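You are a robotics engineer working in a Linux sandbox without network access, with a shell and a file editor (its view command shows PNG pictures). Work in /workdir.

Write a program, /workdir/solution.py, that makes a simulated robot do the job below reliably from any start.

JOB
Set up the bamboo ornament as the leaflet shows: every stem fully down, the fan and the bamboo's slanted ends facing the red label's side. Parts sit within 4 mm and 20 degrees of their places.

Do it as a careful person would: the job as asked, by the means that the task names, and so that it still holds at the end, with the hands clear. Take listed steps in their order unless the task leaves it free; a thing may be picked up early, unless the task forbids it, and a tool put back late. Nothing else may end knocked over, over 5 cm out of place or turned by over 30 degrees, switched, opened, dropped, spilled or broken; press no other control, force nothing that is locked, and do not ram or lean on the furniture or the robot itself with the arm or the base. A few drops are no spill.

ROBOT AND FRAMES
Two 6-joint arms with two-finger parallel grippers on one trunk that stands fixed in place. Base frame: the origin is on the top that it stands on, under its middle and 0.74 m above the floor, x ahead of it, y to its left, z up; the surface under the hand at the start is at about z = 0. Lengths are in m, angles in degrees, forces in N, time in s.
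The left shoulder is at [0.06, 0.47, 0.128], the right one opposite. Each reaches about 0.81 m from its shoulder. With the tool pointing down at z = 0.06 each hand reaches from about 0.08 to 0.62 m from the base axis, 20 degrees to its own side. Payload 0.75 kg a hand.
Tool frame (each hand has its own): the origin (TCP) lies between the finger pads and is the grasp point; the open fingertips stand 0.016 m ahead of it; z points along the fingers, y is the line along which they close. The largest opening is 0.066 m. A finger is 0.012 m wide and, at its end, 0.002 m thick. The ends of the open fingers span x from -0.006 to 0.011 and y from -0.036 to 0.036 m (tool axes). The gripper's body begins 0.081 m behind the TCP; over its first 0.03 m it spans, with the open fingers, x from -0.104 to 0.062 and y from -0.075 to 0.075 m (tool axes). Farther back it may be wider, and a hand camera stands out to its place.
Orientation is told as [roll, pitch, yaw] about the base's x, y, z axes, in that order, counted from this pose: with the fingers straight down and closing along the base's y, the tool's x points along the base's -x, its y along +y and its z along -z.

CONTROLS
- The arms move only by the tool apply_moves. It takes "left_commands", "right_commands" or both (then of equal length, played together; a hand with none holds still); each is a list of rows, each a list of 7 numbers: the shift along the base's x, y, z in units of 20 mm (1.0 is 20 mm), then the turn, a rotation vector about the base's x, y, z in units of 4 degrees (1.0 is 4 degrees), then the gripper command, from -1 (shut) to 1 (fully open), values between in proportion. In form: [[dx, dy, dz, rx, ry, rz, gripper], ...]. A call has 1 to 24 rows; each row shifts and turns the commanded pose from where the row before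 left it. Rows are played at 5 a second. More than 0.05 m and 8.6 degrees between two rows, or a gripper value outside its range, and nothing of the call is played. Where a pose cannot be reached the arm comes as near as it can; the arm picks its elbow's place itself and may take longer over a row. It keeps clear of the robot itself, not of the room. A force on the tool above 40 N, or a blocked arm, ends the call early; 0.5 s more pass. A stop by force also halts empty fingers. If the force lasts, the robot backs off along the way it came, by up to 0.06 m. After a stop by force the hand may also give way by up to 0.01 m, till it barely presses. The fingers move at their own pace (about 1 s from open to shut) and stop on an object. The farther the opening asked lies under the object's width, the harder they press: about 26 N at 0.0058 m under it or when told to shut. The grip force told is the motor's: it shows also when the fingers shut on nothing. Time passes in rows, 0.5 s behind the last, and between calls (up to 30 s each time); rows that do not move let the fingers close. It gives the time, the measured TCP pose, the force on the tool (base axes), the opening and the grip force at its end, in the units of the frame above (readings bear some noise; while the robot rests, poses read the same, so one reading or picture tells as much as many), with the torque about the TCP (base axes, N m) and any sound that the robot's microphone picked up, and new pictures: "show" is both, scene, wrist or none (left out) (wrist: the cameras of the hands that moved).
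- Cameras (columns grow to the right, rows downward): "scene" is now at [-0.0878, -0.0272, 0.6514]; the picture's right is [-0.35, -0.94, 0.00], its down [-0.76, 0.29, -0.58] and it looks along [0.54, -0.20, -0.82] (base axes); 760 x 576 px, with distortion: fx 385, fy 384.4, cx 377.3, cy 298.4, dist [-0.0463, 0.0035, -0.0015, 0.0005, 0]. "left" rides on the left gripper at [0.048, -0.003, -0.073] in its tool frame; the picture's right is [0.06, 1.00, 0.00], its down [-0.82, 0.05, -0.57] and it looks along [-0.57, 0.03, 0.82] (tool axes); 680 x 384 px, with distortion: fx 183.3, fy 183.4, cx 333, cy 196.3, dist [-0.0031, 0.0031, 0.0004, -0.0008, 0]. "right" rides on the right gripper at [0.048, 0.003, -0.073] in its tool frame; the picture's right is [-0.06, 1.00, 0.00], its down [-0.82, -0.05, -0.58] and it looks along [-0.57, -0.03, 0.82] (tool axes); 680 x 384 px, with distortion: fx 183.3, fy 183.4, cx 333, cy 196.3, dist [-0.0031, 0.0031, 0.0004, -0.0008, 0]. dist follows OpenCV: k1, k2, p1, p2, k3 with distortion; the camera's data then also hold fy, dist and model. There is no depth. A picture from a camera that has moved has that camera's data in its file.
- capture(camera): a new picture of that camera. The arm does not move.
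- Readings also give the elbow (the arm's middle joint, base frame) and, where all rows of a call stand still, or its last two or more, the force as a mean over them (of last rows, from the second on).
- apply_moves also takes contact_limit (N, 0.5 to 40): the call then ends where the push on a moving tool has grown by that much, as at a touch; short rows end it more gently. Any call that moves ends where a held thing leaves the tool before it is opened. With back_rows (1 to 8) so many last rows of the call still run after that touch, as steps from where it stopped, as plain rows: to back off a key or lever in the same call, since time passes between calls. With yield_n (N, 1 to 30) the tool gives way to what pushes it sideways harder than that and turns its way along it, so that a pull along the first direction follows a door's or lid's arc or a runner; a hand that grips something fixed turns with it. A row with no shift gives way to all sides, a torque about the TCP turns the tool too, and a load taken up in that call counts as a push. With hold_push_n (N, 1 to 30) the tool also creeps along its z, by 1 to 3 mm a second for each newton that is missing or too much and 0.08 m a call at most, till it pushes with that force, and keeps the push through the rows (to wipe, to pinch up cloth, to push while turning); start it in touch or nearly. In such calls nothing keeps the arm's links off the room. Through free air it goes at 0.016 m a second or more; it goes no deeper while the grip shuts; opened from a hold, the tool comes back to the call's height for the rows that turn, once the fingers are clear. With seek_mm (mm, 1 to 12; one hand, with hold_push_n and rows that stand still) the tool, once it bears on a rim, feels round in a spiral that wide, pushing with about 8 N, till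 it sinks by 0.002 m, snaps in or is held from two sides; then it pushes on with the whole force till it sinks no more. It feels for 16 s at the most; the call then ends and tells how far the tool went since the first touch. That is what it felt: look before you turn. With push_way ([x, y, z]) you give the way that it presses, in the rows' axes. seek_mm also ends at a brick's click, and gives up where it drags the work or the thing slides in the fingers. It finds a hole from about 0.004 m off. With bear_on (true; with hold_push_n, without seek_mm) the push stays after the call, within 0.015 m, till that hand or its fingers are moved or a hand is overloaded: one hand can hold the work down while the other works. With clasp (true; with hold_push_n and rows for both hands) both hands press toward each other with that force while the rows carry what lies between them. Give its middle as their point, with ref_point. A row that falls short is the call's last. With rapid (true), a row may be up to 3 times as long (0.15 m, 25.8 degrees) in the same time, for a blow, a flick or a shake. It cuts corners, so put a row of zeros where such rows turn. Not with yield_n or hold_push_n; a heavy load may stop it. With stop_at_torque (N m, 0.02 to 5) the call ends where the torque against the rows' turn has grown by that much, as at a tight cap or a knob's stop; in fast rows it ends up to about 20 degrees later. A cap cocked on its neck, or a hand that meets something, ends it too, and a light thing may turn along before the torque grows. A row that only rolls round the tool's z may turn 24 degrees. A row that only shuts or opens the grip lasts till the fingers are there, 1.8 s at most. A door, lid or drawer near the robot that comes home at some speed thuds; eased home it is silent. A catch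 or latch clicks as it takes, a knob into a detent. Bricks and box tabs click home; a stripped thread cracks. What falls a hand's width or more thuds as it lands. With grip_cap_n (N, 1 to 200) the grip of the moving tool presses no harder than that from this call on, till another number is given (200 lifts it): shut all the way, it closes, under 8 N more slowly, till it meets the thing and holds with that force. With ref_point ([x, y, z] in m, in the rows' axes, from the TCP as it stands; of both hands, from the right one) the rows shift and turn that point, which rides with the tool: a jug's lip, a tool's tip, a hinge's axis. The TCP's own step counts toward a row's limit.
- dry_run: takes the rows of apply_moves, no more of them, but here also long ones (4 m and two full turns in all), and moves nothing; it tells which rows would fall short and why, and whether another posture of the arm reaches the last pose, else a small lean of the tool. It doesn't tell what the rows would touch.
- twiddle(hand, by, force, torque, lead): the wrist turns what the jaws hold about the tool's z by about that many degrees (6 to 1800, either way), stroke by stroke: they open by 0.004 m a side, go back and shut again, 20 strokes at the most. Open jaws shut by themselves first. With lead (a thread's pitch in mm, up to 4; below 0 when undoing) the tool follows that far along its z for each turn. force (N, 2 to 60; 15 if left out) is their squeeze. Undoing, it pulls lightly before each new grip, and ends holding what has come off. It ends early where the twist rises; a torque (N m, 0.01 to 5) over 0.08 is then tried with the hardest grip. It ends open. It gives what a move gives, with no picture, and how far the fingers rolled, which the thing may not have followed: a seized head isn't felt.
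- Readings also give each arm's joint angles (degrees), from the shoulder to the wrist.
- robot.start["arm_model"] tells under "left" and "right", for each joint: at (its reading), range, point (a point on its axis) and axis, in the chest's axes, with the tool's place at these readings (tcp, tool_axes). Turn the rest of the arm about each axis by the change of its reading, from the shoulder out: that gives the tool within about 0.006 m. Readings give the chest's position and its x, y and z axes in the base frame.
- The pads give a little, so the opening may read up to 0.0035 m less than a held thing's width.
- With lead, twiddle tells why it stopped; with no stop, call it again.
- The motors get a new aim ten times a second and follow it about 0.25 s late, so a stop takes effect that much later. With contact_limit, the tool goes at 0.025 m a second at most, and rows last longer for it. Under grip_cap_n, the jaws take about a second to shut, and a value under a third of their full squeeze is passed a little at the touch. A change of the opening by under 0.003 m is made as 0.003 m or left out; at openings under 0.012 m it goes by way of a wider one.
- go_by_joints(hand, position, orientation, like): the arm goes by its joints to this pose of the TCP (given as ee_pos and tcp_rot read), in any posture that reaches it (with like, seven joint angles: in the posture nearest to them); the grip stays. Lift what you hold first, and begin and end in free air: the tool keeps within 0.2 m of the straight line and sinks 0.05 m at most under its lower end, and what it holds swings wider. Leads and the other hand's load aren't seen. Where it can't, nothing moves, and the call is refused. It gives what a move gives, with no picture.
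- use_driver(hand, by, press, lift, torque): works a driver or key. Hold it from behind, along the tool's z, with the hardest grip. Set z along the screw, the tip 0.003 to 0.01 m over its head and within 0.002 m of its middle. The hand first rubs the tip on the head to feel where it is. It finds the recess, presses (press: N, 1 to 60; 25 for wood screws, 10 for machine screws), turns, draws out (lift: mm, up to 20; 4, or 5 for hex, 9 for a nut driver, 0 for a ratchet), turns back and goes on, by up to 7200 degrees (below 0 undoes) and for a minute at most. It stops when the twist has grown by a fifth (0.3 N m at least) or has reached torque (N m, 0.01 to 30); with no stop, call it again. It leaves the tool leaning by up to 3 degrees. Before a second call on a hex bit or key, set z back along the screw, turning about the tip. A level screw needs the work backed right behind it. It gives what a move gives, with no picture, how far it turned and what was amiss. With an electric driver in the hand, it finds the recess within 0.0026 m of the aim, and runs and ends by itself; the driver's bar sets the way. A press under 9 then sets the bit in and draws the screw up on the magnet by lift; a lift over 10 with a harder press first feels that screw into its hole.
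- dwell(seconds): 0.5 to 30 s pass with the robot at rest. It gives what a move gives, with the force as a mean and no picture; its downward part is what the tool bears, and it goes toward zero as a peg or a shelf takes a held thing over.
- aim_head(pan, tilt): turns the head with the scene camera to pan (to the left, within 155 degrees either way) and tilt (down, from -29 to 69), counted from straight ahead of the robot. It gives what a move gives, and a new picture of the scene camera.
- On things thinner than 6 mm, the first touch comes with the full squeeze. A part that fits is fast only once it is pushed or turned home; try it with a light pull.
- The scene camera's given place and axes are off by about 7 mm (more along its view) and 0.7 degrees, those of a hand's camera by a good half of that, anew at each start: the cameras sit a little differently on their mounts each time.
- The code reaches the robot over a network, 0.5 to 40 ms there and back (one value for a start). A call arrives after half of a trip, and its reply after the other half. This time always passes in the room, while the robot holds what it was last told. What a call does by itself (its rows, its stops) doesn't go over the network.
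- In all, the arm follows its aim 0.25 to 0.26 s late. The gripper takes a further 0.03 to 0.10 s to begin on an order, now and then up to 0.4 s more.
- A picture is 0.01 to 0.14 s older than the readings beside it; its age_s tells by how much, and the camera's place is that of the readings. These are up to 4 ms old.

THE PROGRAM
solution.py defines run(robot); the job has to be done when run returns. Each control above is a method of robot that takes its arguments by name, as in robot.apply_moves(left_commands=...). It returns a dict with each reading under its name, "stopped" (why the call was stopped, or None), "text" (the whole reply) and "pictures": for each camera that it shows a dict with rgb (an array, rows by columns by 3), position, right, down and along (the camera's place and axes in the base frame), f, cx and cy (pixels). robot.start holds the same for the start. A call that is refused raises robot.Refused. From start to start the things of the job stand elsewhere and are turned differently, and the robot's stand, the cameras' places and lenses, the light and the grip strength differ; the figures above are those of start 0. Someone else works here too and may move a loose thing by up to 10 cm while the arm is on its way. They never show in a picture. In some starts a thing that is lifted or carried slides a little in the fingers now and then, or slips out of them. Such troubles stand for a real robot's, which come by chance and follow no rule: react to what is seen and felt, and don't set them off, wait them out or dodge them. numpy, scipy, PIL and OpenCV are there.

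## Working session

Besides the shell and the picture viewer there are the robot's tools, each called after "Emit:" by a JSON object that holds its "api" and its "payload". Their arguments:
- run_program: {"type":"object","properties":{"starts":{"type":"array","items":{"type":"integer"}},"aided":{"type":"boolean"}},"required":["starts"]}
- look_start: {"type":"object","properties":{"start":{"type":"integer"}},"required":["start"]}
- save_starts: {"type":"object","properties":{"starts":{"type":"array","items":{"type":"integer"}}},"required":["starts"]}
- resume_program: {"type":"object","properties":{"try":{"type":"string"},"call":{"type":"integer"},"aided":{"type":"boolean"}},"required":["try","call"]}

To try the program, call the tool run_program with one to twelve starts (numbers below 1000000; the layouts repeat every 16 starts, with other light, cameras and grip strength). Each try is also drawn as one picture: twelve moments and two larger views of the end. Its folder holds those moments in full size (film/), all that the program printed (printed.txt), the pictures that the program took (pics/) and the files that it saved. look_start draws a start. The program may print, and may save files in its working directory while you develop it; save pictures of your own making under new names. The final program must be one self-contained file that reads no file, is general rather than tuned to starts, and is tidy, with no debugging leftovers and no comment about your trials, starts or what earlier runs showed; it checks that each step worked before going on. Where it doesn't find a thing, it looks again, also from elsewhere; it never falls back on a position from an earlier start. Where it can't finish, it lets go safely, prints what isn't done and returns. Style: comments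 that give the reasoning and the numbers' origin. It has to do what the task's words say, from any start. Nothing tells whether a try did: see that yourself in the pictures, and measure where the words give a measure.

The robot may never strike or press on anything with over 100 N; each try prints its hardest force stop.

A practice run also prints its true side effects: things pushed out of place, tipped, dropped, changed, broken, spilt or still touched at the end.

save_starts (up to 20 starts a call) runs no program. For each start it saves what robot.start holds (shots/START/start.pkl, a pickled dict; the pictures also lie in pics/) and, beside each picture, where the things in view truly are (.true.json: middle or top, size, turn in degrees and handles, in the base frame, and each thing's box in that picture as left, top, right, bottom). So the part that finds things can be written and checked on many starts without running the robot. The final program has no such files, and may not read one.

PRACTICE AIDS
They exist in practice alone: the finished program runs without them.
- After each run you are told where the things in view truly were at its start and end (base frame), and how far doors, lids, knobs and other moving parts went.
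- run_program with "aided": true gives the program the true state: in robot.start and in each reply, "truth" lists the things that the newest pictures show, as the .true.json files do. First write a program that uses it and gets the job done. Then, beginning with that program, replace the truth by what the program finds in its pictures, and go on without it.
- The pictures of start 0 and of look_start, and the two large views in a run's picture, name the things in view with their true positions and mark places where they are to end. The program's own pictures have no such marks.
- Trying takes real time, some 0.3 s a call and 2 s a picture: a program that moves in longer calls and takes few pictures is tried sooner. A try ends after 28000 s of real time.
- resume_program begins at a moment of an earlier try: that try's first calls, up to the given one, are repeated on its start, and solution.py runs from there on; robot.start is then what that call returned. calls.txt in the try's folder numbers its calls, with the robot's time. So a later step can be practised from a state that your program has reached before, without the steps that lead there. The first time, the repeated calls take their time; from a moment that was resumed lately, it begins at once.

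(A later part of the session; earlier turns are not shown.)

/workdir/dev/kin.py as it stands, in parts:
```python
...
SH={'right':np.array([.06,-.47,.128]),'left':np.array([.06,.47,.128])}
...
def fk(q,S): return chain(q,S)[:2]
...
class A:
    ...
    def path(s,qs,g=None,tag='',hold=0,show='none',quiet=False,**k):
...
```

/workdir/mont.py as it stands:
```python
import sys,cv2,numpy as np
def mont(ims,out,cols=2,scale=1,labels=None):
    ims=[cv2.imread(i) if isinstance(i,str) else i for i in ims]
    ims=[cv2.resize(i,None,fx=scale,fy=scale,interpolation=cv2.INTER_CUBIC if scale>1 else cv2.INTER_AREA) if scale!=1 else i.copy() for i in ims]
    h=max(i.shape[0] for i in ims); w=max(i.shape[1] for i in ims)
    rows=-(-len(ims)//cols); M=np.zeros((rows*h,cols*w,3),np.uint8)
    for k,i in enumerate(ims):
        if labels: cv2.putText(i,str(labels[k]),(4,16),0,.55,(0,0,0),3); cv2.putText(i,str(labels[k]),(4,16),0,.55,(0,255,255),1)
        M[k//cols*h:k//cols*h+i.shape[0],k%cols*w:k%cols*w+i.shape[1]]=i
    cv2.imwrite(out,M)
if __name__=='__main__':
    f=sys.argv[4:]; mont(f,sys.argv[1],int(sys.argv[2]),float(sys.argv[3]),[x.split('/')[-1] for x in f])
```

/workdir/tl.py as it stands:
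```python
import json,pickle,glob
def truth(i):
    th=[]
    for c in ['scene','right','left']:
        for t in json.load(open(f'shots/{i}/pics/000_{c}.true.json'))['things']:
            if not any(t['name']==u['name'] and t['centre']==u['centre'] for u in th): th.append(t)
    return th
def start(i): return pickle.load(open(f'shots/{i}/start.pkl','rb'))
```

View /workdir/v/m.png

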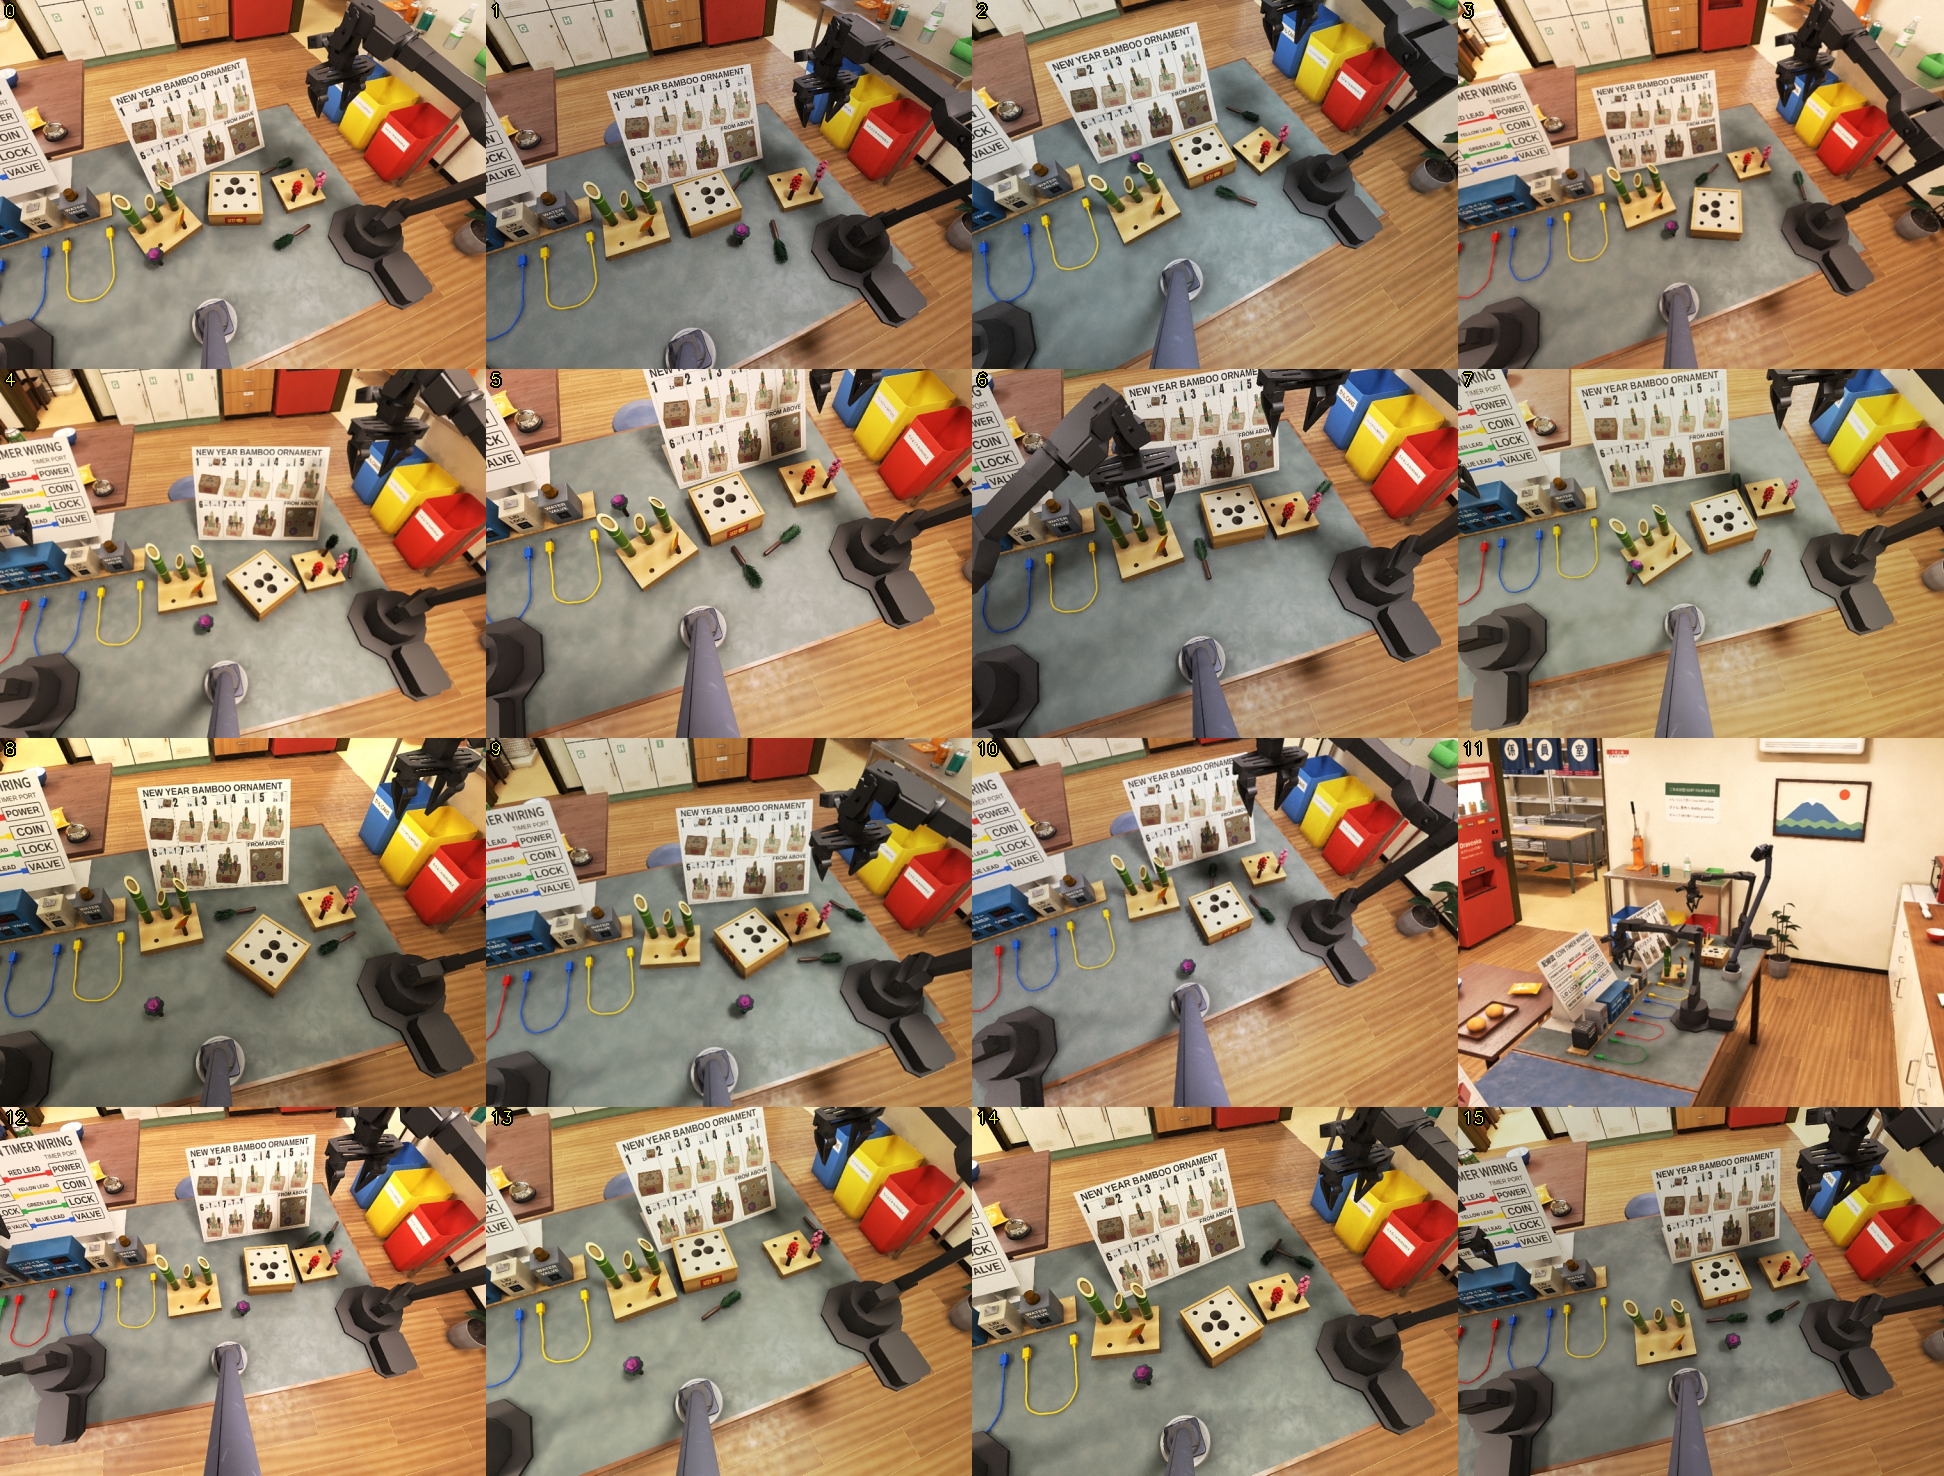

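```bash
cd /workdir; python3 - <<'E'
import pickle,sys
sys.path.insert(0,'dev'); from kin import *
st,L=pickle.load(open('runs/006_start3/log.pkl','rb'))
S=SH['right']
prev=None
for t,s,qc,q,d in L:
    if t.startswith('j') and t in('j0','j1','j2','j4'):
        if prev is None: prev=qc,np.array(d['right_ee_pos'])
        print(t,d['time'],np.degrees(qc-prev[0]),(fk(qc,S)[0]-fk(prev[0],S)[0])*1000,'->',(np.array(d['right_ee_pos'])-prev[1])*1000,d['right_joint angles'],d['right_wrist_force'])
print(L[-30][4]['text'])
E
```

```text
j0 113.1 [0. 0. 0. 0. 0. 0.] [0. 0. 0.] -> [0. 0. 0.] [48.5, -35.6, 0.0, 136.2, 16.9, 47.5, -29.1] [4.7, 1.1, 2.6]
j0 113.8 [0.25 0.   0.   0.   0.   0.  ] [-1.03  0.66  0.  ] -> [-1.5  1.5  0.4] [48.6, -35.6, 0.0, 136.3, 17.6, 47.3, -29.9] [1.2, 2.7, 3.0]
j0 114.6 [0.5 0.  0.  0.  0.  0. ] [-2.05  1.31  0.  ] -> [-2.4  1.6 -0.3] [49.0, -35.6, 0.0, 136.3, 17.2, 47.3, -29.9] [3.6, 1.0, 2.9]
j0 115.3 [0.75 0.   0.   0.   0.   0.  ] [-3.08  1.96  0.  ] -> [-2.3  1.7 -0.3] [49.0, -35.6, 0.0, 136.3, 17.2, 47.3, -29.9] [3.7, 1.9, 3.3]
j0 116.0 [0.5 0.  0.  0.  0.  0. ] [-2.05  1.31  0.  ] -> [-2.3  1.6 -0.4] [49.0, -35.6, 0.0, 136.3, 17.2, 47.3, -29.9] [0.2, 0.1, 2.3]
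j0 116.7 [0.25 0.   0.   0.   0.   0.  ] [-1.03  0.66  0.  ] -> [-2.5  1.8 -0.6] [48.9, -35.5, 0.0, 136.3, 17.3, 47.3, -30.1] [0.8, 1.5, 1.2]
j0 117.5 [0. 0. 0. 0. 0. 0.] [0. 0. 0.] -> [-0.7  0.7 -0.8] [48.4, -35.5, 0.0, 136.3, 17.5, 47.3, -30.2] [-2.7, 1.0, 1.1]
j0 118.2 [-0.25  0.    0.    0.    0.    0.  ] [ 1.02 -0.66  0.  ] -> [-0.1 -0.5 -1.1] [48.0, -35.5, 0.0, 136.4, 17.7, 47.5, -30.7] [-3.0, 0.7, 0.9]
j0 119.0 [-0.5  0.   0.   0.   0.   0. ] [ 2.04 -1.33  0.  ] -> [ 0.8 -0.5 -1.3] [48.0, -35.5, 0.0, 136.4, 17.5, 47.3, -30.5] [2.3, 1.7, 1.2]
j0 119.7 [-0.75  0.    0.    0.    0.    0.  ] [ 3.06 -2.    0.  ] -> [ 0.8 -1.3 -1.5] [47.8, -35.5, 0.0, 136.4, 17.6, 47.5, -30.4] [-0.8, 2.5, 0.7]
j0 120.5 [-1.  0.  0.  0.  0.  0.] [ 4.07 -2.67  0.  ] -> [ 1.9 -1.4 -2. ] [47.7, -35.5, 0.0, 136.6, 17.5, 47.1, -30.4] [2.2, 3.2, 2.4]
j0 121.4 [-1.25  0.    0.    0.    0.    0.  ] [ 5.08 -3.35  0.  ] -> [ 3.8 -3.2 -2.5] [47.3, -35.5, 0.0, 136.6, 17.3, 47.2, -30.2] [5.1, 3.0, 2.2]
j0 122.1 [-1.  0.  0.  0.  0.  0.] [ 4.07 -2.67  0.  ] -> [ 4.7 -3.5 -2.5] [47.3, -35.5, 0.0, 136.7, 17.1, 46.9, -29.9] [5.4, 2.5, 3.4]
j0 122.8 [-0.75  0.    0.    0.    0.    0.  ] [ 3.06 -2.    0.  ] -> [ 3.6 -2.6 -2.3] [47.3, -35.6, 0.0, 136.7, 17.6, 46.9, -30.3] [2.8, 3.0, 3.2]
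j0 123.5 [-0.5  0.   0.   0.   0.   0. ] [ 2.04 -1.33  0.  ] -> [ 2.5 -2.1 -2.5] [47.6, -35.6, 0.0, 136.7, 17.5, 46.9, -30.2] [4.1, 2.1, 0.7]
j0 124.2 [-0.25  0.    0.    0.    0.    0.  ] [ 1.02 -0.66  0.  ] -> [ 1.1 -2.6 -3.4] [47.6, -35.5, 0.0, 136.7, 17.7, 47.4, -30.4] [0.1, -2.1, -0.1]
j1 124.9 [-0.25  0.25  0.    0.    0.    0.  ] [ 1.19 -0.47 -1.2 ] -> [ 2.  -2.  -3.6] [47.6, -35.3, 0.0, 136.7, 17.7, 47.1, -30.4] [-0.7, -1.4, 1.9]
j1 125.7 [-0.25  0.5   0.    0.    0.    0.  ] [ 1.35 -0.29 -2.41] -> [ 2.2 -1.3 -3.9] [47.6, -35.2, 0.0, 136.7, 17.8, 46.9, -30.5] [-0.8, 0.1, 1.4]
j1 126.3 [-0.25  0.75  0.    0.    0.    0.  ] [ 1.51 -0.11 -3.61] -> [ 1.6 -1.2 -6.8] [47.6, -34.8, 0.0, 136.8, 17.9, 47.3, -30.8] [-2.9, -1.4, 0.1]
j1 127.0 [-0.25  1.    0.    0.    0.    0.  ] [ 1.67  0.06 -4.82] -> [ 1.7 -1.1 -6.9] [47.6, -34.7, 0.0, 136.8, 17.9, 47.2, -30.8] [0.0, -2.7, 2.0]
j1 127.8 [-0.25  0.75  0.    0.    0.    0.  ] [ 1.51 -0.11 -3.61] -> [ 1.5 -1.2 -7.1] [47.6, -34.7, 0.0, 136.8, 17.9, 47.3, -30.8] [0.6, 0.0, 0.1]
j1 128.5 [-0.25  0.5   0.    0.    0.    0.  ] [ 1.35 -0.29 -2.41] -> [ 1.9 -1.6 -7.3] [47.7, -34.7, 0.0, 136.8, 17.6, 47.3, -30.7] [3.8, 1.4, -0.1]
j1 129.2 [-0.25  0.25  0.    0.    0.    0.  ] [ 1.19 -0.47 -1.2 ] -> [ 1.5 -1.7 -5.3] [47.8, -35.1, 0.0, 136.8, 17.4, 47.2, -30.4] [4.3, 1.8, 1.2]
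j1 129.9 [-0.25  0.    0.    0.    0.    0.  ] [ 1.02 -0.66  0.  ] -> [ 1.4 -1.7 -4.8] [47.8, -35.2, 0.0, 136.8, 17.4, 47.2, -30.4] [3.6, 1.1, -0.6]
j1 130.6 [-0.25 -0.25  0.    0.    0.    0.  ] [ 0.85 -0.85  1.2 ] -> [ 0.6 -2.8 -2.3] [47.8, -35.8, 0.0, 136.8, 17.3, 47.3, -30.3] [5.2, 3.2, 2.5]
j1 131.3 [-0.25 -0.5   0.    0.    0.    0.  ] [ 0.68 -1.05  2.4 ] -> [ 0.3 -3.  -2.4] [47.8, -35.8, 0.0, 136.8, 17.3, 47.4, -30.3] [1.9, 1.4, -1.0]
j1 132.0 [-0.25 -0.75  0.    0.    0.    0.  ] [ 0.5  -1.24  3.6 ] -> [ 0.  -2.8 -1.2] [47.8, -36.0, 0.0, 136.8, 17.4, 47.4, -30.3] [2.4, 4.1, 0.5]
j1 132.7 [-0.25 -1.    0.    0.    0.    0.  ] [ 0.32 -1.45  4.8 ] -> [-0.4 -2.8 -0.2] [47.9, -36.2, 0.0, 136.8, 17.6, 47.4, -30.3] [1.0, 3.1, 0.6]
j1 133.4 [-0.25 -0.75  0.    0.    0.    0.  ] [ 0.5  -1.24  3.6 ] -> [ 0.3 -2.2  0.2] [47.8, -36.2, 0.0, 136.8, 17.6, 47.1, -30.3] [1.3, 2.0, 1.3]
j1 134.1 [-0.25 -0.5   0.    0.    0.    0.  ] [ 0.68 -1.05  2.4 ] -> [ 0.4 -2.1 -1.2] [47.8, -36.0, 0.0, 136.8, 17.6, 47.1, -30.4] [-2.7, -1.9, -0.8]
j1 134.8 [-0.25 -0.25  0.    0.    0.    0.  ] [ 0.85 -0.85  1.2 ] -> [ 0.6 -1.9 -1.4] [47.8, -35.9, 0.0, 136.8, 17.7, 47.0, -30.4] [-1.8, -1.0, 2.1]
j1 135.5 [-0.25  0.    0.    0.    0.    0.  ] [ 1.02 -0.66  0.  ] -> [ 0.4 -1.3 -1.9] [47.8, -35.8, 0.0, 136.8, 17.9, 47.0, -30.4] [-2.5, 0.6, 1.6]
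j2 136.2 [-0.25  0.    0.25  0.    0.    0.  ] [ 0.38 -1.38 -1.75] -> [ 0.3 -1.2 -2. ] [47.8, -35.7, 0.0, 136.8, 17.9, 47.0, -30.5] [-0.5, 2.8, 3.9]
j2 137.0 [-0.25  0.    0.5   0.    0.    0.  ] [-0.27 -2.11 -3.49] -> [ 0.  -1.8 -2.9] [47.8, -35.7, 0.0, 136.9, 17.9, 47.1, -30.5] [0.7, 0.9, 4.0]
j2 137.7 [-0.25  0.    0.75  0.    0.    0.  ] [-0.93 -2.85 -5.23] -> [-0.2 -2.4 -4. ] [47.8, -35.7, 0.0, 137.1, 17.7, 47.1, -30.5] [2.9, 0.6, 3.9]
j2 138.4 [-0.25  0.    1.    0.    0.    0.  ] [-1.59 -3.59 -6.96] -> [-0.2 -3.1 -5.4] [47.9, -35.7, 0.0, 137.2, 17.5, 47.1, -30.3] [2.7, 0.2, 3.6]
j2 139.1 [-0.25  0.    0.75  0.    0.    0.  ] [-0.93 -2.85 -5.23] -> [-0.7 -3.2 -6.8] [47.9, -35.5, 0.0, 137.2, 17.5, 47.3, -30.3] [-0.3, -2.3, 0.0]
j2 139.8 [-0.25  0.    0.5   0.    0.    0.  ] [-0.27 -2.11 -3.49] -> [-0.7 -4.1 -7.4] [47.9, -35.5, 0.0, 137.2, 17.2, 47.5, -30.2] [0.7, -0.5, -0.8]
j2 140.5 [-0.25  0.    0.25  0.    0.    0.  ] [ 0.38 -1.38 -1.75] -> [-0.8 -4.1 -7.4] [48.0, -35.5, 0.0, 137.2, 17.0, 47.5, -30.0] [0.9, -2.2, -2.1]
j2 141.2 [-0.25  0.    0.    0.    0.    0.  ] [ 1.02 -0.66  0.  ] -> [-0.5 -2.8 -6.2] [48.0, -35.5, 0.0, 137.2, 17.3, 47.1, -30.0] [-0.2, 1.2, -1.4]
j2 141.9 [-0.25  0.   -0.25  0.    0.    0.  ] [1.66 0.06 1.75] -> [-0.4 -2.7 -6. ] [48.0, -35.5, 0.0, 137.2, 17.3, 47.1, -30.0] [0.2, 0.7, -4.0]
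j2 142.6 [-0.25  0.   -0.5   0.    0.    0.  ] [2.3  0.77 3.51] -> [-0.1 -2.  -3.8] [48.0, -35.5, 0.0, 136.7, 17.2, 47.4, -30.0] [-1.4, -2.7, -5.7]
j2 143.3 [-0.25  0.   -0.75  0.    0.    0.  ] [2.93 1.47 5.27] -> [ 0.2 -1.3 -3. ] [48.0, -35.5, 0.0, 136.7, 17.5, 47.2, -30.0] [-0.2, 0.6, -3.1]
j2 144.1 [-0.25  0.   -1.    0.    0.    0.  ] [3.55 2.17 7.03] -> [ 0.6 -0.6 -1.4] [48.0, -35.5, 0.0, 136.5, 17.5, 47.3, -30.0] [-0.6, -2.0, -4.9]
j2 144.8 [-0.25  0.   -0.75  0.    0.    0.  ] [2.93 1.47 5.27] -> [ 1.5  0.  -0.3] [48.0, -35.5, 0.0, 136.4, 17.5, 47.1, -30.0] [-0.4, 0.0, -0.6]
j2 145.5 [-0.25  0.   -0.5   0.    0.    0.  ] [2.3  0.77 3.51] -> [1.9 0.5 0.1] [48.0, -35.5, 0.0, 136.4, 17.6, 46.7, -30.1] [1.2, 2.9, 2.7]
j2 146.2 [-0.25  0.   -0.25  0.    0.    0.  ] [1.66 0.06 1.75] -> [ 1.5  0.2 -0.2] [48.0, -35.5, 0.0, 136.4, 17.6, 46.9, -30.1] [1.9, 3.3, 2.4]
j2 146.9 [-0.25  0.    0.    0.    0.    0.  ] [ 1.02 -0.66  0.  ] -> [ 0.8 -0.1 -1.7] [48.0, -35.5, 0.0, 136.6, 17.7, 46.9, -30.1] [2.1, 4.2, 4.2]
j4 158.9 [-0.25  0.    0.    0.    0.25  0.  ] [ 0.4  -1.1  -0.43] -> [ 0.2 -1.4 -3.1] [48.0, -35.5, 0.0, 136.7, 17.5, 47.2, -30.2] [-0.9, -0.9, -1.2]
j4 159.6 [-0.25  0.    0.    0.    0.5   0.  ] [-0.22 -1.53 -0.86] -> [-0.3 -1.6 -3.4] [48.0, -35.5, 0.0, 136.7, 17.5, 47.4, -30.2] [1.2, 2.0, 1.1]
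j4 160.3 [-0.25  0.    0.    0.    0.75  0.  ] [-0.84 -1.97 -1.29] -> [-1.6 -2.7 -4.1] [48.0, -35.6, 0.0, 136.8, 17.5, 47.9, -30.2] [-0.5, 1.5, -0.5]
j4 161.1 [-0.25  0.    0.    0.    1.    0.  ] [-1.46 -2.42 -1.71] -> [-2.3 -3.1 -4.8] [48.0, -35.5, 0.0, 136.8, 17.5, 48.2, -30.2] [-1.7, -2.2, -2.1]
j4 161.8 [-0.25  0.    0.    0.    0.75  0.  ] [-0.84 -1.97 -1.29] -> [-2.2 -3.3 -4.9] [48.0, -35.5, 0.0, 136.7, 17.4, 48.2, -30.2] [2.5, 1.0, -1.8]
j4 162.4 [-0.25  0.    0.    0.    0.5   0.  ] [-0.22 -1.53 -0.86] -> [-2.2 -3.4 -4.9] [48.0, -35.5, 0.0, 136.7, 17.4, 48.2, -30.2] [0.2, -0.7, -0.7]
j4 163.2 [-0.25  0.    0.    0.    0.25  0.  ] [ 0.4  -1.1  -0.43] -> [-1.2 -2.5 -4.2] [48.0, -35.6, 0.0, 136.7, 17.4, 47.8, -30.2] [0.7, 1.1, 0.6]
j4 163.9 [-0.25  0.    0.    0.    0.    0.  ] [ 1.02 -0.66  0.  ] -> [-0.8 -2.1 -3.4] [48.0, -35.6, 0.0, 136.7, 17.5, 47.6, -30.2] [1.4, 3.2, 1.4]
j4 164.6 [-0.25  0.    0.    0.   -0.25  0.  ] [ 1.64 -0.23  0.44] -> [-0.6 -1.3 -3.3] [48.0, -35.5, 0.0, 136.7, 17.7, 47.3, -30.5] [-2.8, -0.3, 0.2]
j4 165.3 [-0.25  0.    0.    0.   -0.5   0.  ] [2.26 0.2  0.87] -> [ 1.2 -0.1 -1.9] [48.0, -35.5, 0.0, 136.7, 17.7, 46.6, -30.5] [3.2, 3.7, 1.6]
j4 166.0 [-0.25  0.    0.    0.   -0.75  0.  ] [2.87 0.63 1.32] -> [ 1.3 -0.2 -1.9] [48.0, -35.5, 0.0, 136.8, 17.7, 46.6, -30.5] [-1.1, 1.2, 0.6]
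j4 166.7 [-0.25  0.    0.    0.   -1.    0.  ] [3.49 1.06 1.76] -> [ 1.3 -0.2 -1.9] [48.0, -35.5, 0.0, 136.8, 17.7, 46.6, -30.5] [-0.9, 2.0, -0.1]
j4 167.4 [-0.25  0.    0.    0.   -0.75  0.  ] [2.87 0.63 1.32] -> [ 1.4 -0.1 -1.9] [48.0, -35.5, 0.0, 136.8, 17.7, 46.6, -30.5] [2.1, 0.3, 2.0]
j4 168.1 [-0.25  0.    0.    0.   -0.5   0.  ] [2.26 0.2  0.87] -> [ 1.3 -0.2 -1.9] [48.0, -35.5, 0.0, 136.8, 17.7, 46.6, -30.5] [1.2, 1.2, 2.5]
j4 168.8 [-0.25  0.    0.    0.   -0.25  0.  ] [ 1.64 -0.23  0.44] -> [ 0.  -0.9 -3. ] [47.9, -35.5, 0.0, 136.8, 17.8, 47.1, -30.5] [-2.5, 0.9, -1.0]
j4 169.5 [-0.25  0.    0.    0.    0.    0.  ] [ 1.02 -0.66  0.  ] -> [ 0.  -0.9 -3. ] [47.9, -35.5, 0.0, 136.8, 17.8, 47.1, -30.5] [1.6, 3.4, 1.8]
time: 170.9
left_ee_pos: [0.3964, 0.469, 0.3034]
left_tcp_rot: [0.2, 1.2, 0.0]
left_wrist_force: [-0.1, 0.2, 1.1]
left_ft_torque: [0.0, 0.0, -0.01]
left_gripper_width: 0.0661
left_grasp_force: 0.0
left_joint angles: [0.3, -1.9, 0.0, 77.8, -0.2, 105.3, 0.2]
left_elbow: [0.1101, 0.47, 0.4301]
right_ee_pos: [0.2112, -0.2371, 0.1847]
right_tcp_rot: [0.7, -35.1, 69.1]
right_wrist_force: [0.3, -1.2, -1.0]
right_ft_torque: [0.1, -0.1, 0.03]
right_gripper_width: 0.0661
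right_grasp_force: 0.1
right_joint angles: [48.0, -35.5, 0.0, 136.8, 17.3, 47.1, -29.6]
right_elbow: [-0.024, -0.5638, 0.4069]
right joints allow a turn about the tool's z of: [200.0, -140.0]
chest position: [0.0001, -0.0001, 0.128]
chest axes: [[1.0, 0.0, 0.0], [0.0, 1.0, 0.0], [0.0, 0.0, 1.0]]
head pan, tilt: [-19.1, 55.5]
```

```bash
cd /workdir; python3 - <<'E'
from tl import *
import numpy as np
for i in range(16):
    th=truth(i); s=f'{i:2} '
    for t in th:
        n=t['name']
        if any(k in n for k in ['base','stand','pine','kale','leaflet','instruction']):
            c=t['centre']; s+=f"{n.split()[0][:4]}{n.split()[-1][:2]}({c[0]*1000:.0f},{c[1]*1000:.0f},{c[2]*1000:.0f} y{t.get('yaw')}"+(f" t{t['tilt']}" if t.get('tilt') else '')+") "
    print(s)
for t in truth(0): print(t)
E
```

```text
 0 ornaba(300,-157,34 y-109.0) pinesp(382,-340,15 y10.0 t90) pinesp(135,-268,15 y-168.0 t90) purpro(190,94,38 y-163.0) sprist(272,-356,14 y-92.0) 
 1 ornaba(341,-166,34 y179.0) pinesp(393,-301,15 y32.0 t90) pinesp(161,-298,15 y-106.0 t90) purpro(201,-208,38 y-61.0) sprist(293,-434,14 y-97.0) ornale(566,-211,133 y-93.0) 
 2 ornaba(301,-203,34 y-92.0) pinesp(143,-230,15 y129.0 t90) pinesp(413,-413,15 y-57.0 t90) purpro(361,-20,38 y54.0) sprist(249,-382,14 y-78.0) 
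 3 ornaba(212,-186,34 y-24.0) pinesp(389,-221,15 y-151.0 t90) pinesp(230,-524,15 y70.0 t90) purpro(201,-37,38 y66.0) sprist(383,-387,14 y-91.0) 
 4 ornaba(241,-148,34 y117.0) pinesp(302,-375,70 y18.0 t5) pinesp(269,-461,15 y58.0 t90) purpro(147,27,38 y-96.0) sprist(265,-337,14 y-88.0) 
 5 ornaba(287,-140,34 y-83.0) pinesp(162,-258,15 y23.0 t90) pinesp(120,-142,15 y104.0 t90) purpro(369,122,38 y-60.0) sprist(317,-398,14 y-89.0) ornale(522,-240,133 y-85.0) 
 6 ornaba(349,-185,34 y88.0) pinesp(254,-73,15 y89.0 t90) pinesp(369,-472,15 y31.0 t90) purpro(549,103,38 y5.0) bambst(320,66,14 y-84.0) sprist(318,-348,14 y-90.0) ornale(601,-191,133 y-90.0) 
 7 ornaba(268,-173,34 y96.0) pinesp(396,-264,15 y78.0 t90) pinesp(106,-243,15 y-133.0 t90) purpro(169,113,30 y88.0 t46) sprist(330,-350,14 y-90.0) 
 8 ornaba(222,-164,34 y127.0) pinesp(225,-366,15 y-163.0 t90) pinesp(387,-113,15 y-178.0 t90) purpro(137,120,38 y-104.0) sprist(344,-379,14 y-86.0) 
 9 ornaba(301,-180,34 y-161.0) pinesp(202,-360,15 y-12.0 t90) pinesp(344,-531,15 y-58.0 t90) purpro(120,-104,38 y-65.0) sprist(335,-362,14 y-88.0) ornale(585,-257,133 y-99.0) 
10 ornaba(222,-180,34 y-87.0) pinesp(195,-320,15 y-80.0 t90) pinesp(382,-221,15 y64.0 t90) purpro(85,-25,38 y-76.0) sprist(344,-406,14 y-95.0) ornale(583,-244,133 y-89.0) 
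11 ornaba(147,-140,34 y179.0) pinesp(291,-188,15 y-161.0 t90) purpro(231,168,30 y-144.0 t47) sprist(289,-356,14 y-94.0) ornale(537,-144,133 y-96.0) 
12 ornaba(269,-176,34 y85.0) pinesp(378,-364,15 y26.0 t90) pinesp(402,-468,15 y-133.0 t90) purpro(137,-65,38 y114.0) sprist(275,-347,14 y-88.0) ornale(550,-183,133 y-89.0) 
13 ornaba(360,-127,34 y-92.0) pinesp(363,-501,15 y-82.0 t90) pinesp(215,-129,15 y19.0 t90) purpro(117,111,38 y-120.0) sprist(306,-380,14 y-87.0) 
14 ornaba(232,-158,34 y14.0) pinesp(393,-463,15 y-52.0 t90) pinesp(444,-407,15 y-143.0 t90) purpro(155,51,38 y52.0) sprist(275,-343,14 y-90.0) 
15 ornaba(302,-169,34 y-88.0) pinesp(171,-158,15 y-7.0 t90) pinesp(156,-335,15 y-162.0 t90) purpro(86,-142,38 y156.0) sprist(302,-395,14 y-87.0) 
{'name': 'ornament base', 'centre': [0.3, -0.157, 0.034], 'size': [0.15, 0.15, 0.068], 'yaw': -109.0, 'tilt': 0, 'foot_top_z': [0.0, 0.068], 'box': [325, 267, 411, 354]}
{'name': 'short bamboo', 'centre': [0.315, 0.073, 0.069], 'size': [0.028, 0.028, 0.125], 'yaw': -118.0, 'tilt': 0, 'foot_top_z': [0.006, 0.131], 'box': [226, 304, 255, 348]}
{'name': 'middle bamboo', 'centre': [0.335, 0.021, 0.084], 'size': [0.028, 0.028, 0.155], 'yaw': 2.0, 'tilt': 0, 'foot_top_z': [0.006, 0.161], 'box': [246, 281, 280, 330]}
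{'name': 'tall bamboo', 'centre': [0.295, 0.124, 0.099], 'size': [0.028, 0.028, 0.185], 'yaw': -33.0, 'tilt': 0, 'foot_top_z': [0.006, 0.191], 'box': [175, 304, 229, 366]}
{'name': 'pine sprig', 'centre': [0.382, -0.34, 0.015], 'size': [0.03, 0.03, 0.128], 'yaw': 10.0, 'tilt': 90, 'foot_top_z': [0.0, 0.03], 'box': [408, 245, 459, 273]}
{'name': 'pine sprig', 'centre': [0.135, -0.268, 0.015], 'size': [0.03, 0.03, 0.128], 'yaw': -168.0, 'tilt': 90, 'foot_top_z': [0.0, 0.03], 'box': [426, 350, 486, 393]}
{'name': 'plum blossom sprig', 'centre': [0.233, -0.391, 0.069], 'size': [0.025, 0.025, 0.125], 'yaw': -92.0, 'tilt': 0, 'foot_top_z': [0.006, 0.131], 'box': [488, 266, 510, 305]}
{'name': 'berry sprig', 'centre': [0.235, -0.319, 0.065], 'size': [0.027, 0.027, 0.117], 'yaw': -92.0, 'tilt': 0, 'foot_top_z': [0.006, 0.123], 'box': [455, 281, 473, 316]}
{'name': 'purple kale rosette', 'centre': [0.19, 0.094, 0.038], 'size': [0.042, 0.042, 0.076], 'yaw': -163.0, 'tilt': 0, 'foot_top_z': [0.0, 0.076], 'box': [226, 386, 256, 416]}
{'name': 'gold fan', 'centre': [0.26, 0.008, 0.051], 'size': [0.054, 0.012, 0.09], 'yaw': -28.0, 'tilt': 0, 'foot_top_z': [0.006, 0.096], 'box': [277, 326, 292, 359]}
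{'name': 'wiring chart', 'centre': [0.601, 0.54, 0.163], 'size': [0.42, 0.178, 0.325], 'yaw': -90.0, 'tilt': 0, 'foot_top_z': [0.0, 0.325], 'box': [-25, 118, 115, 327]}
{'name': 'sprig stand', 'centre': [0.272, -0.356, 0.014], 'size': [0.128, 0.128, 0.028], 'yaw': -92.0, 'tilt': 0, 'foot_top_z': [0.0, 0.028], 'box': [423, 262, 510, 335]}
{'name': 'blue plug', 'centre': [0.328, 0.392, 0.007], 'size': [0.016, 0.014, 0.046], 'yaw': -90.0, 'tilt': 90, 'foot_top_z': [0.0, 0.014], 'box': [64, 382, 79, 406]}
{'name': 'yellow plug', 'centre': [0.33, 0.336, 0.007], 'size': [0.016, 0.014, 0.05], 'yaw': -90.0, 'tilt': 90, 'foot_top_z': [0.0, 0.014], 'box': [97, 370, 111, 397]}
{'name': 'yellow plug', 'centre': [0.33, 0.216, 0.007], 'size': [0.016, 0.014, 0.05], 'yaw': -90.0, 'tilt': 90, 'foot_top_z': [0.0, 0.014], 'box': [166, 351, 178, 375]}
{'name': 'yellow lead', 'centre': [0.22, 0.276, 0.003], 'corners': [[0.307, 0.216, 0.007], [0.307, 0.336, 0.007], [0.179, 0.327, 0.002], [0.169, 0.236, 0.002]], 'top_z': 0.007, 'box': [102, 373, 181, 474]}
```

```bash
cd /workdir; cat grip1.py; python3 mont.py v/m.png 2 1.35 runs/005_start0/pics/0{31,33,35,37}_left.png; python3 - <<'E'
from tl import *
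s=start(0); print(s.keys()); print(s['arm_model'] if 'arm_model' in s else '')
E
```

```text
import pickle,sys
from vis0 import *
from mont import mont
sys.path.insert(0,'dev'); from base import rpy2R
st,L=pickle.load(open('runs/005_start0/log.pkl','rb'))
D={t:d for t,s,a,b,d in L}
def box(x,y,z): return np.array([[a,b,c] for a in x for b in y for c in z])/1000.
def model(w):
    h=w/2*1000; B=[]
    for s in (1,-1):
        sl=lambda z,x0,x1,th:[[x,s*y,z] for x in (x0,x1) for y in (h,h+th)]
        B.append(np.array(sl(16,-2,7,2)+sl(-41,-22,27,18))/1000.)
        B.append(np.array(sl(-41,-22,27,18)+sl(-50,-22,27,20))/1000.)
        B.append(np.array(sl(-50,-15,20,20)+sl(-82,-15,20,26))/1000.)
    B+=[box((-26,26),(-66,66),(-95,-80)),box((-20,24),(-20,20),(-135,-95)),box((36,62),(-10,12),(-86,-62)),box((-112,-60),(-22,22),(-137,-95))]
    return B
if __name__=='__main__':
  ims=[]
  for r in [0,-45,-90,-170]:
    dr=D[f'r{r}']; dg=D[f'g{r}']; pr=dr['pictures']['right']
    c=campose(pr,[.3,-.157],-109); Rg,tg=camRt(pr); dR=c[0]@Rg.T
    R=dR@rpy2R(dr['right_tcp_rot']); t=c[1]+dR@(np.array(dr['right_ee_pos'])-tg)
    for cam in ['left','scene']:
        p=dg['pictures'][cam]; cl=campose(p,[.3,-.157],-109); print(r,cam,c[2:],cl and cl[2:])
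        Rt=cl[:2] if cl and cam=='left' else camRt(p)
        S=5 if cam=='left' else 4
        im=cv2.resize(((p['rgb'][...,::-1]/255.)**.6*255).astype(np.uint8),None,fx=S,fy=S,interpolation=cv2.INTER_CUBIC)
        for b in model(.066):
            uv=(proj(p,b@R.T+t,Rt)+.5)*S-.5; cv2.polylines(im,[cv2.convexHull(uv.astype(np.int32))],True,(0,255,0),1)
        u=((proj(p,t-R[:,2]*.07,Rt)[0])*S).astype(int); 
        if cam=='left': ims.append(im[max(0,u[1]-450):u[1]+450,u[0]-350:u[0]+350])
  mont(ims,'v/a.png',4,.7)
dict_keys(['stopped', 'text', 'time', 'left_ee_pos', 'left_tcp_rot', 'left_wrist_force', 'left_ft_torque', 'left_gripper_width', 'left_grasp_force', 'left_joint angles', 'left_elbow', 'right_ee_pos', 'right_tcp_rot', 'right_wrist_force', 'right_ft_torque', 'right_gripper_width', 'right_grasp_force', 'right_joint angles', 'right_elbow', 'chest position', 'chest axes', 'head pan, tilt', 'pictures', 'arm_model'])
{'left': {'at': [0.19, -2.73, 0.0, 82.32, -0.14, 101.6, -0.37], 'range': [[-175.0, 175.0], [-104.0, 70.0], [0.0, 0.0], [2.0, 178.0], [-175.0, 175.0], [-105.0, 126.0], [-175.0, 175.0]], 'point': [[0.06, 0.47, -0.048], [0.06, 0.47, 0.0], [0.06, 0.47, 0.0], [0.1052, 0.4699, 0.3025], [0.3019, 0.4692, 0.3387], [0.4002, 0.4689, 0.3567], [0.3981, 0.4691, 0.252]], 'axis': [[0.0, 0.0, -1.0], [0.0032, 1.0, 0.0], [0.0, 0.0, 0.0], [0.0032, 1.0, 0.0], [-0.9835, 0.0032, -0.1807], [0.0028, 1.0, 0.0023], [0.0208, -0.0024, 0.9998]], 'slides': [False, False, False, False, False, False, False], 'tcp': [0.3962, 0.4694, 0.157], 'tool_axes': [[-0.9998, 0.0084, 0.02], [0.0084, 1.0, 0.0022], [-0.02, 0.0024, -0.9998]]}, 'right': {'at': [15.7, -18.26, 0.0, 96.72, 0.03, 102.5, 15.46], 'range': [[-175.0, 175.0], [-104.0, 70.0], [0.0, 0.0], [2.0, 178.0], [-175.0, 175.0], [-105.0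, 126.0], [-175.0, 175.0]], 'point': [[0.06, -0.47, -0.048], [0.06, -0.47, 0.0], [0.06, -0.47, 0.0], [0.0239, -0.4801, 0.3036], [0.2126, -0.4271, 0.3436], [0.3069, -0.4006, 0.3636], [0.3052, -0.401, 0.2589]], 'axis': [[0.0, 0.0, 1.0], [-0.2705, 0.9627, 0.0], [0.0, 0.0, 0.0], [-0.2705, 0.9627, 0.0], [0.9432, 0.2651, 0.2001], [-0.2706, 0.9627, 0.0006], [-0.0163, -0.004, -0.9999]], 'slides': [False, False, False, False, False, False, False], 'tcp': [0.3037, -0.4014, 0.1639], 'tool_axes': [[-0.9999, -0.0035, 0.0155], [-0.0036, 1.0, -0.0039], [-0.0155, -0.004, -0.9999]]}}
```

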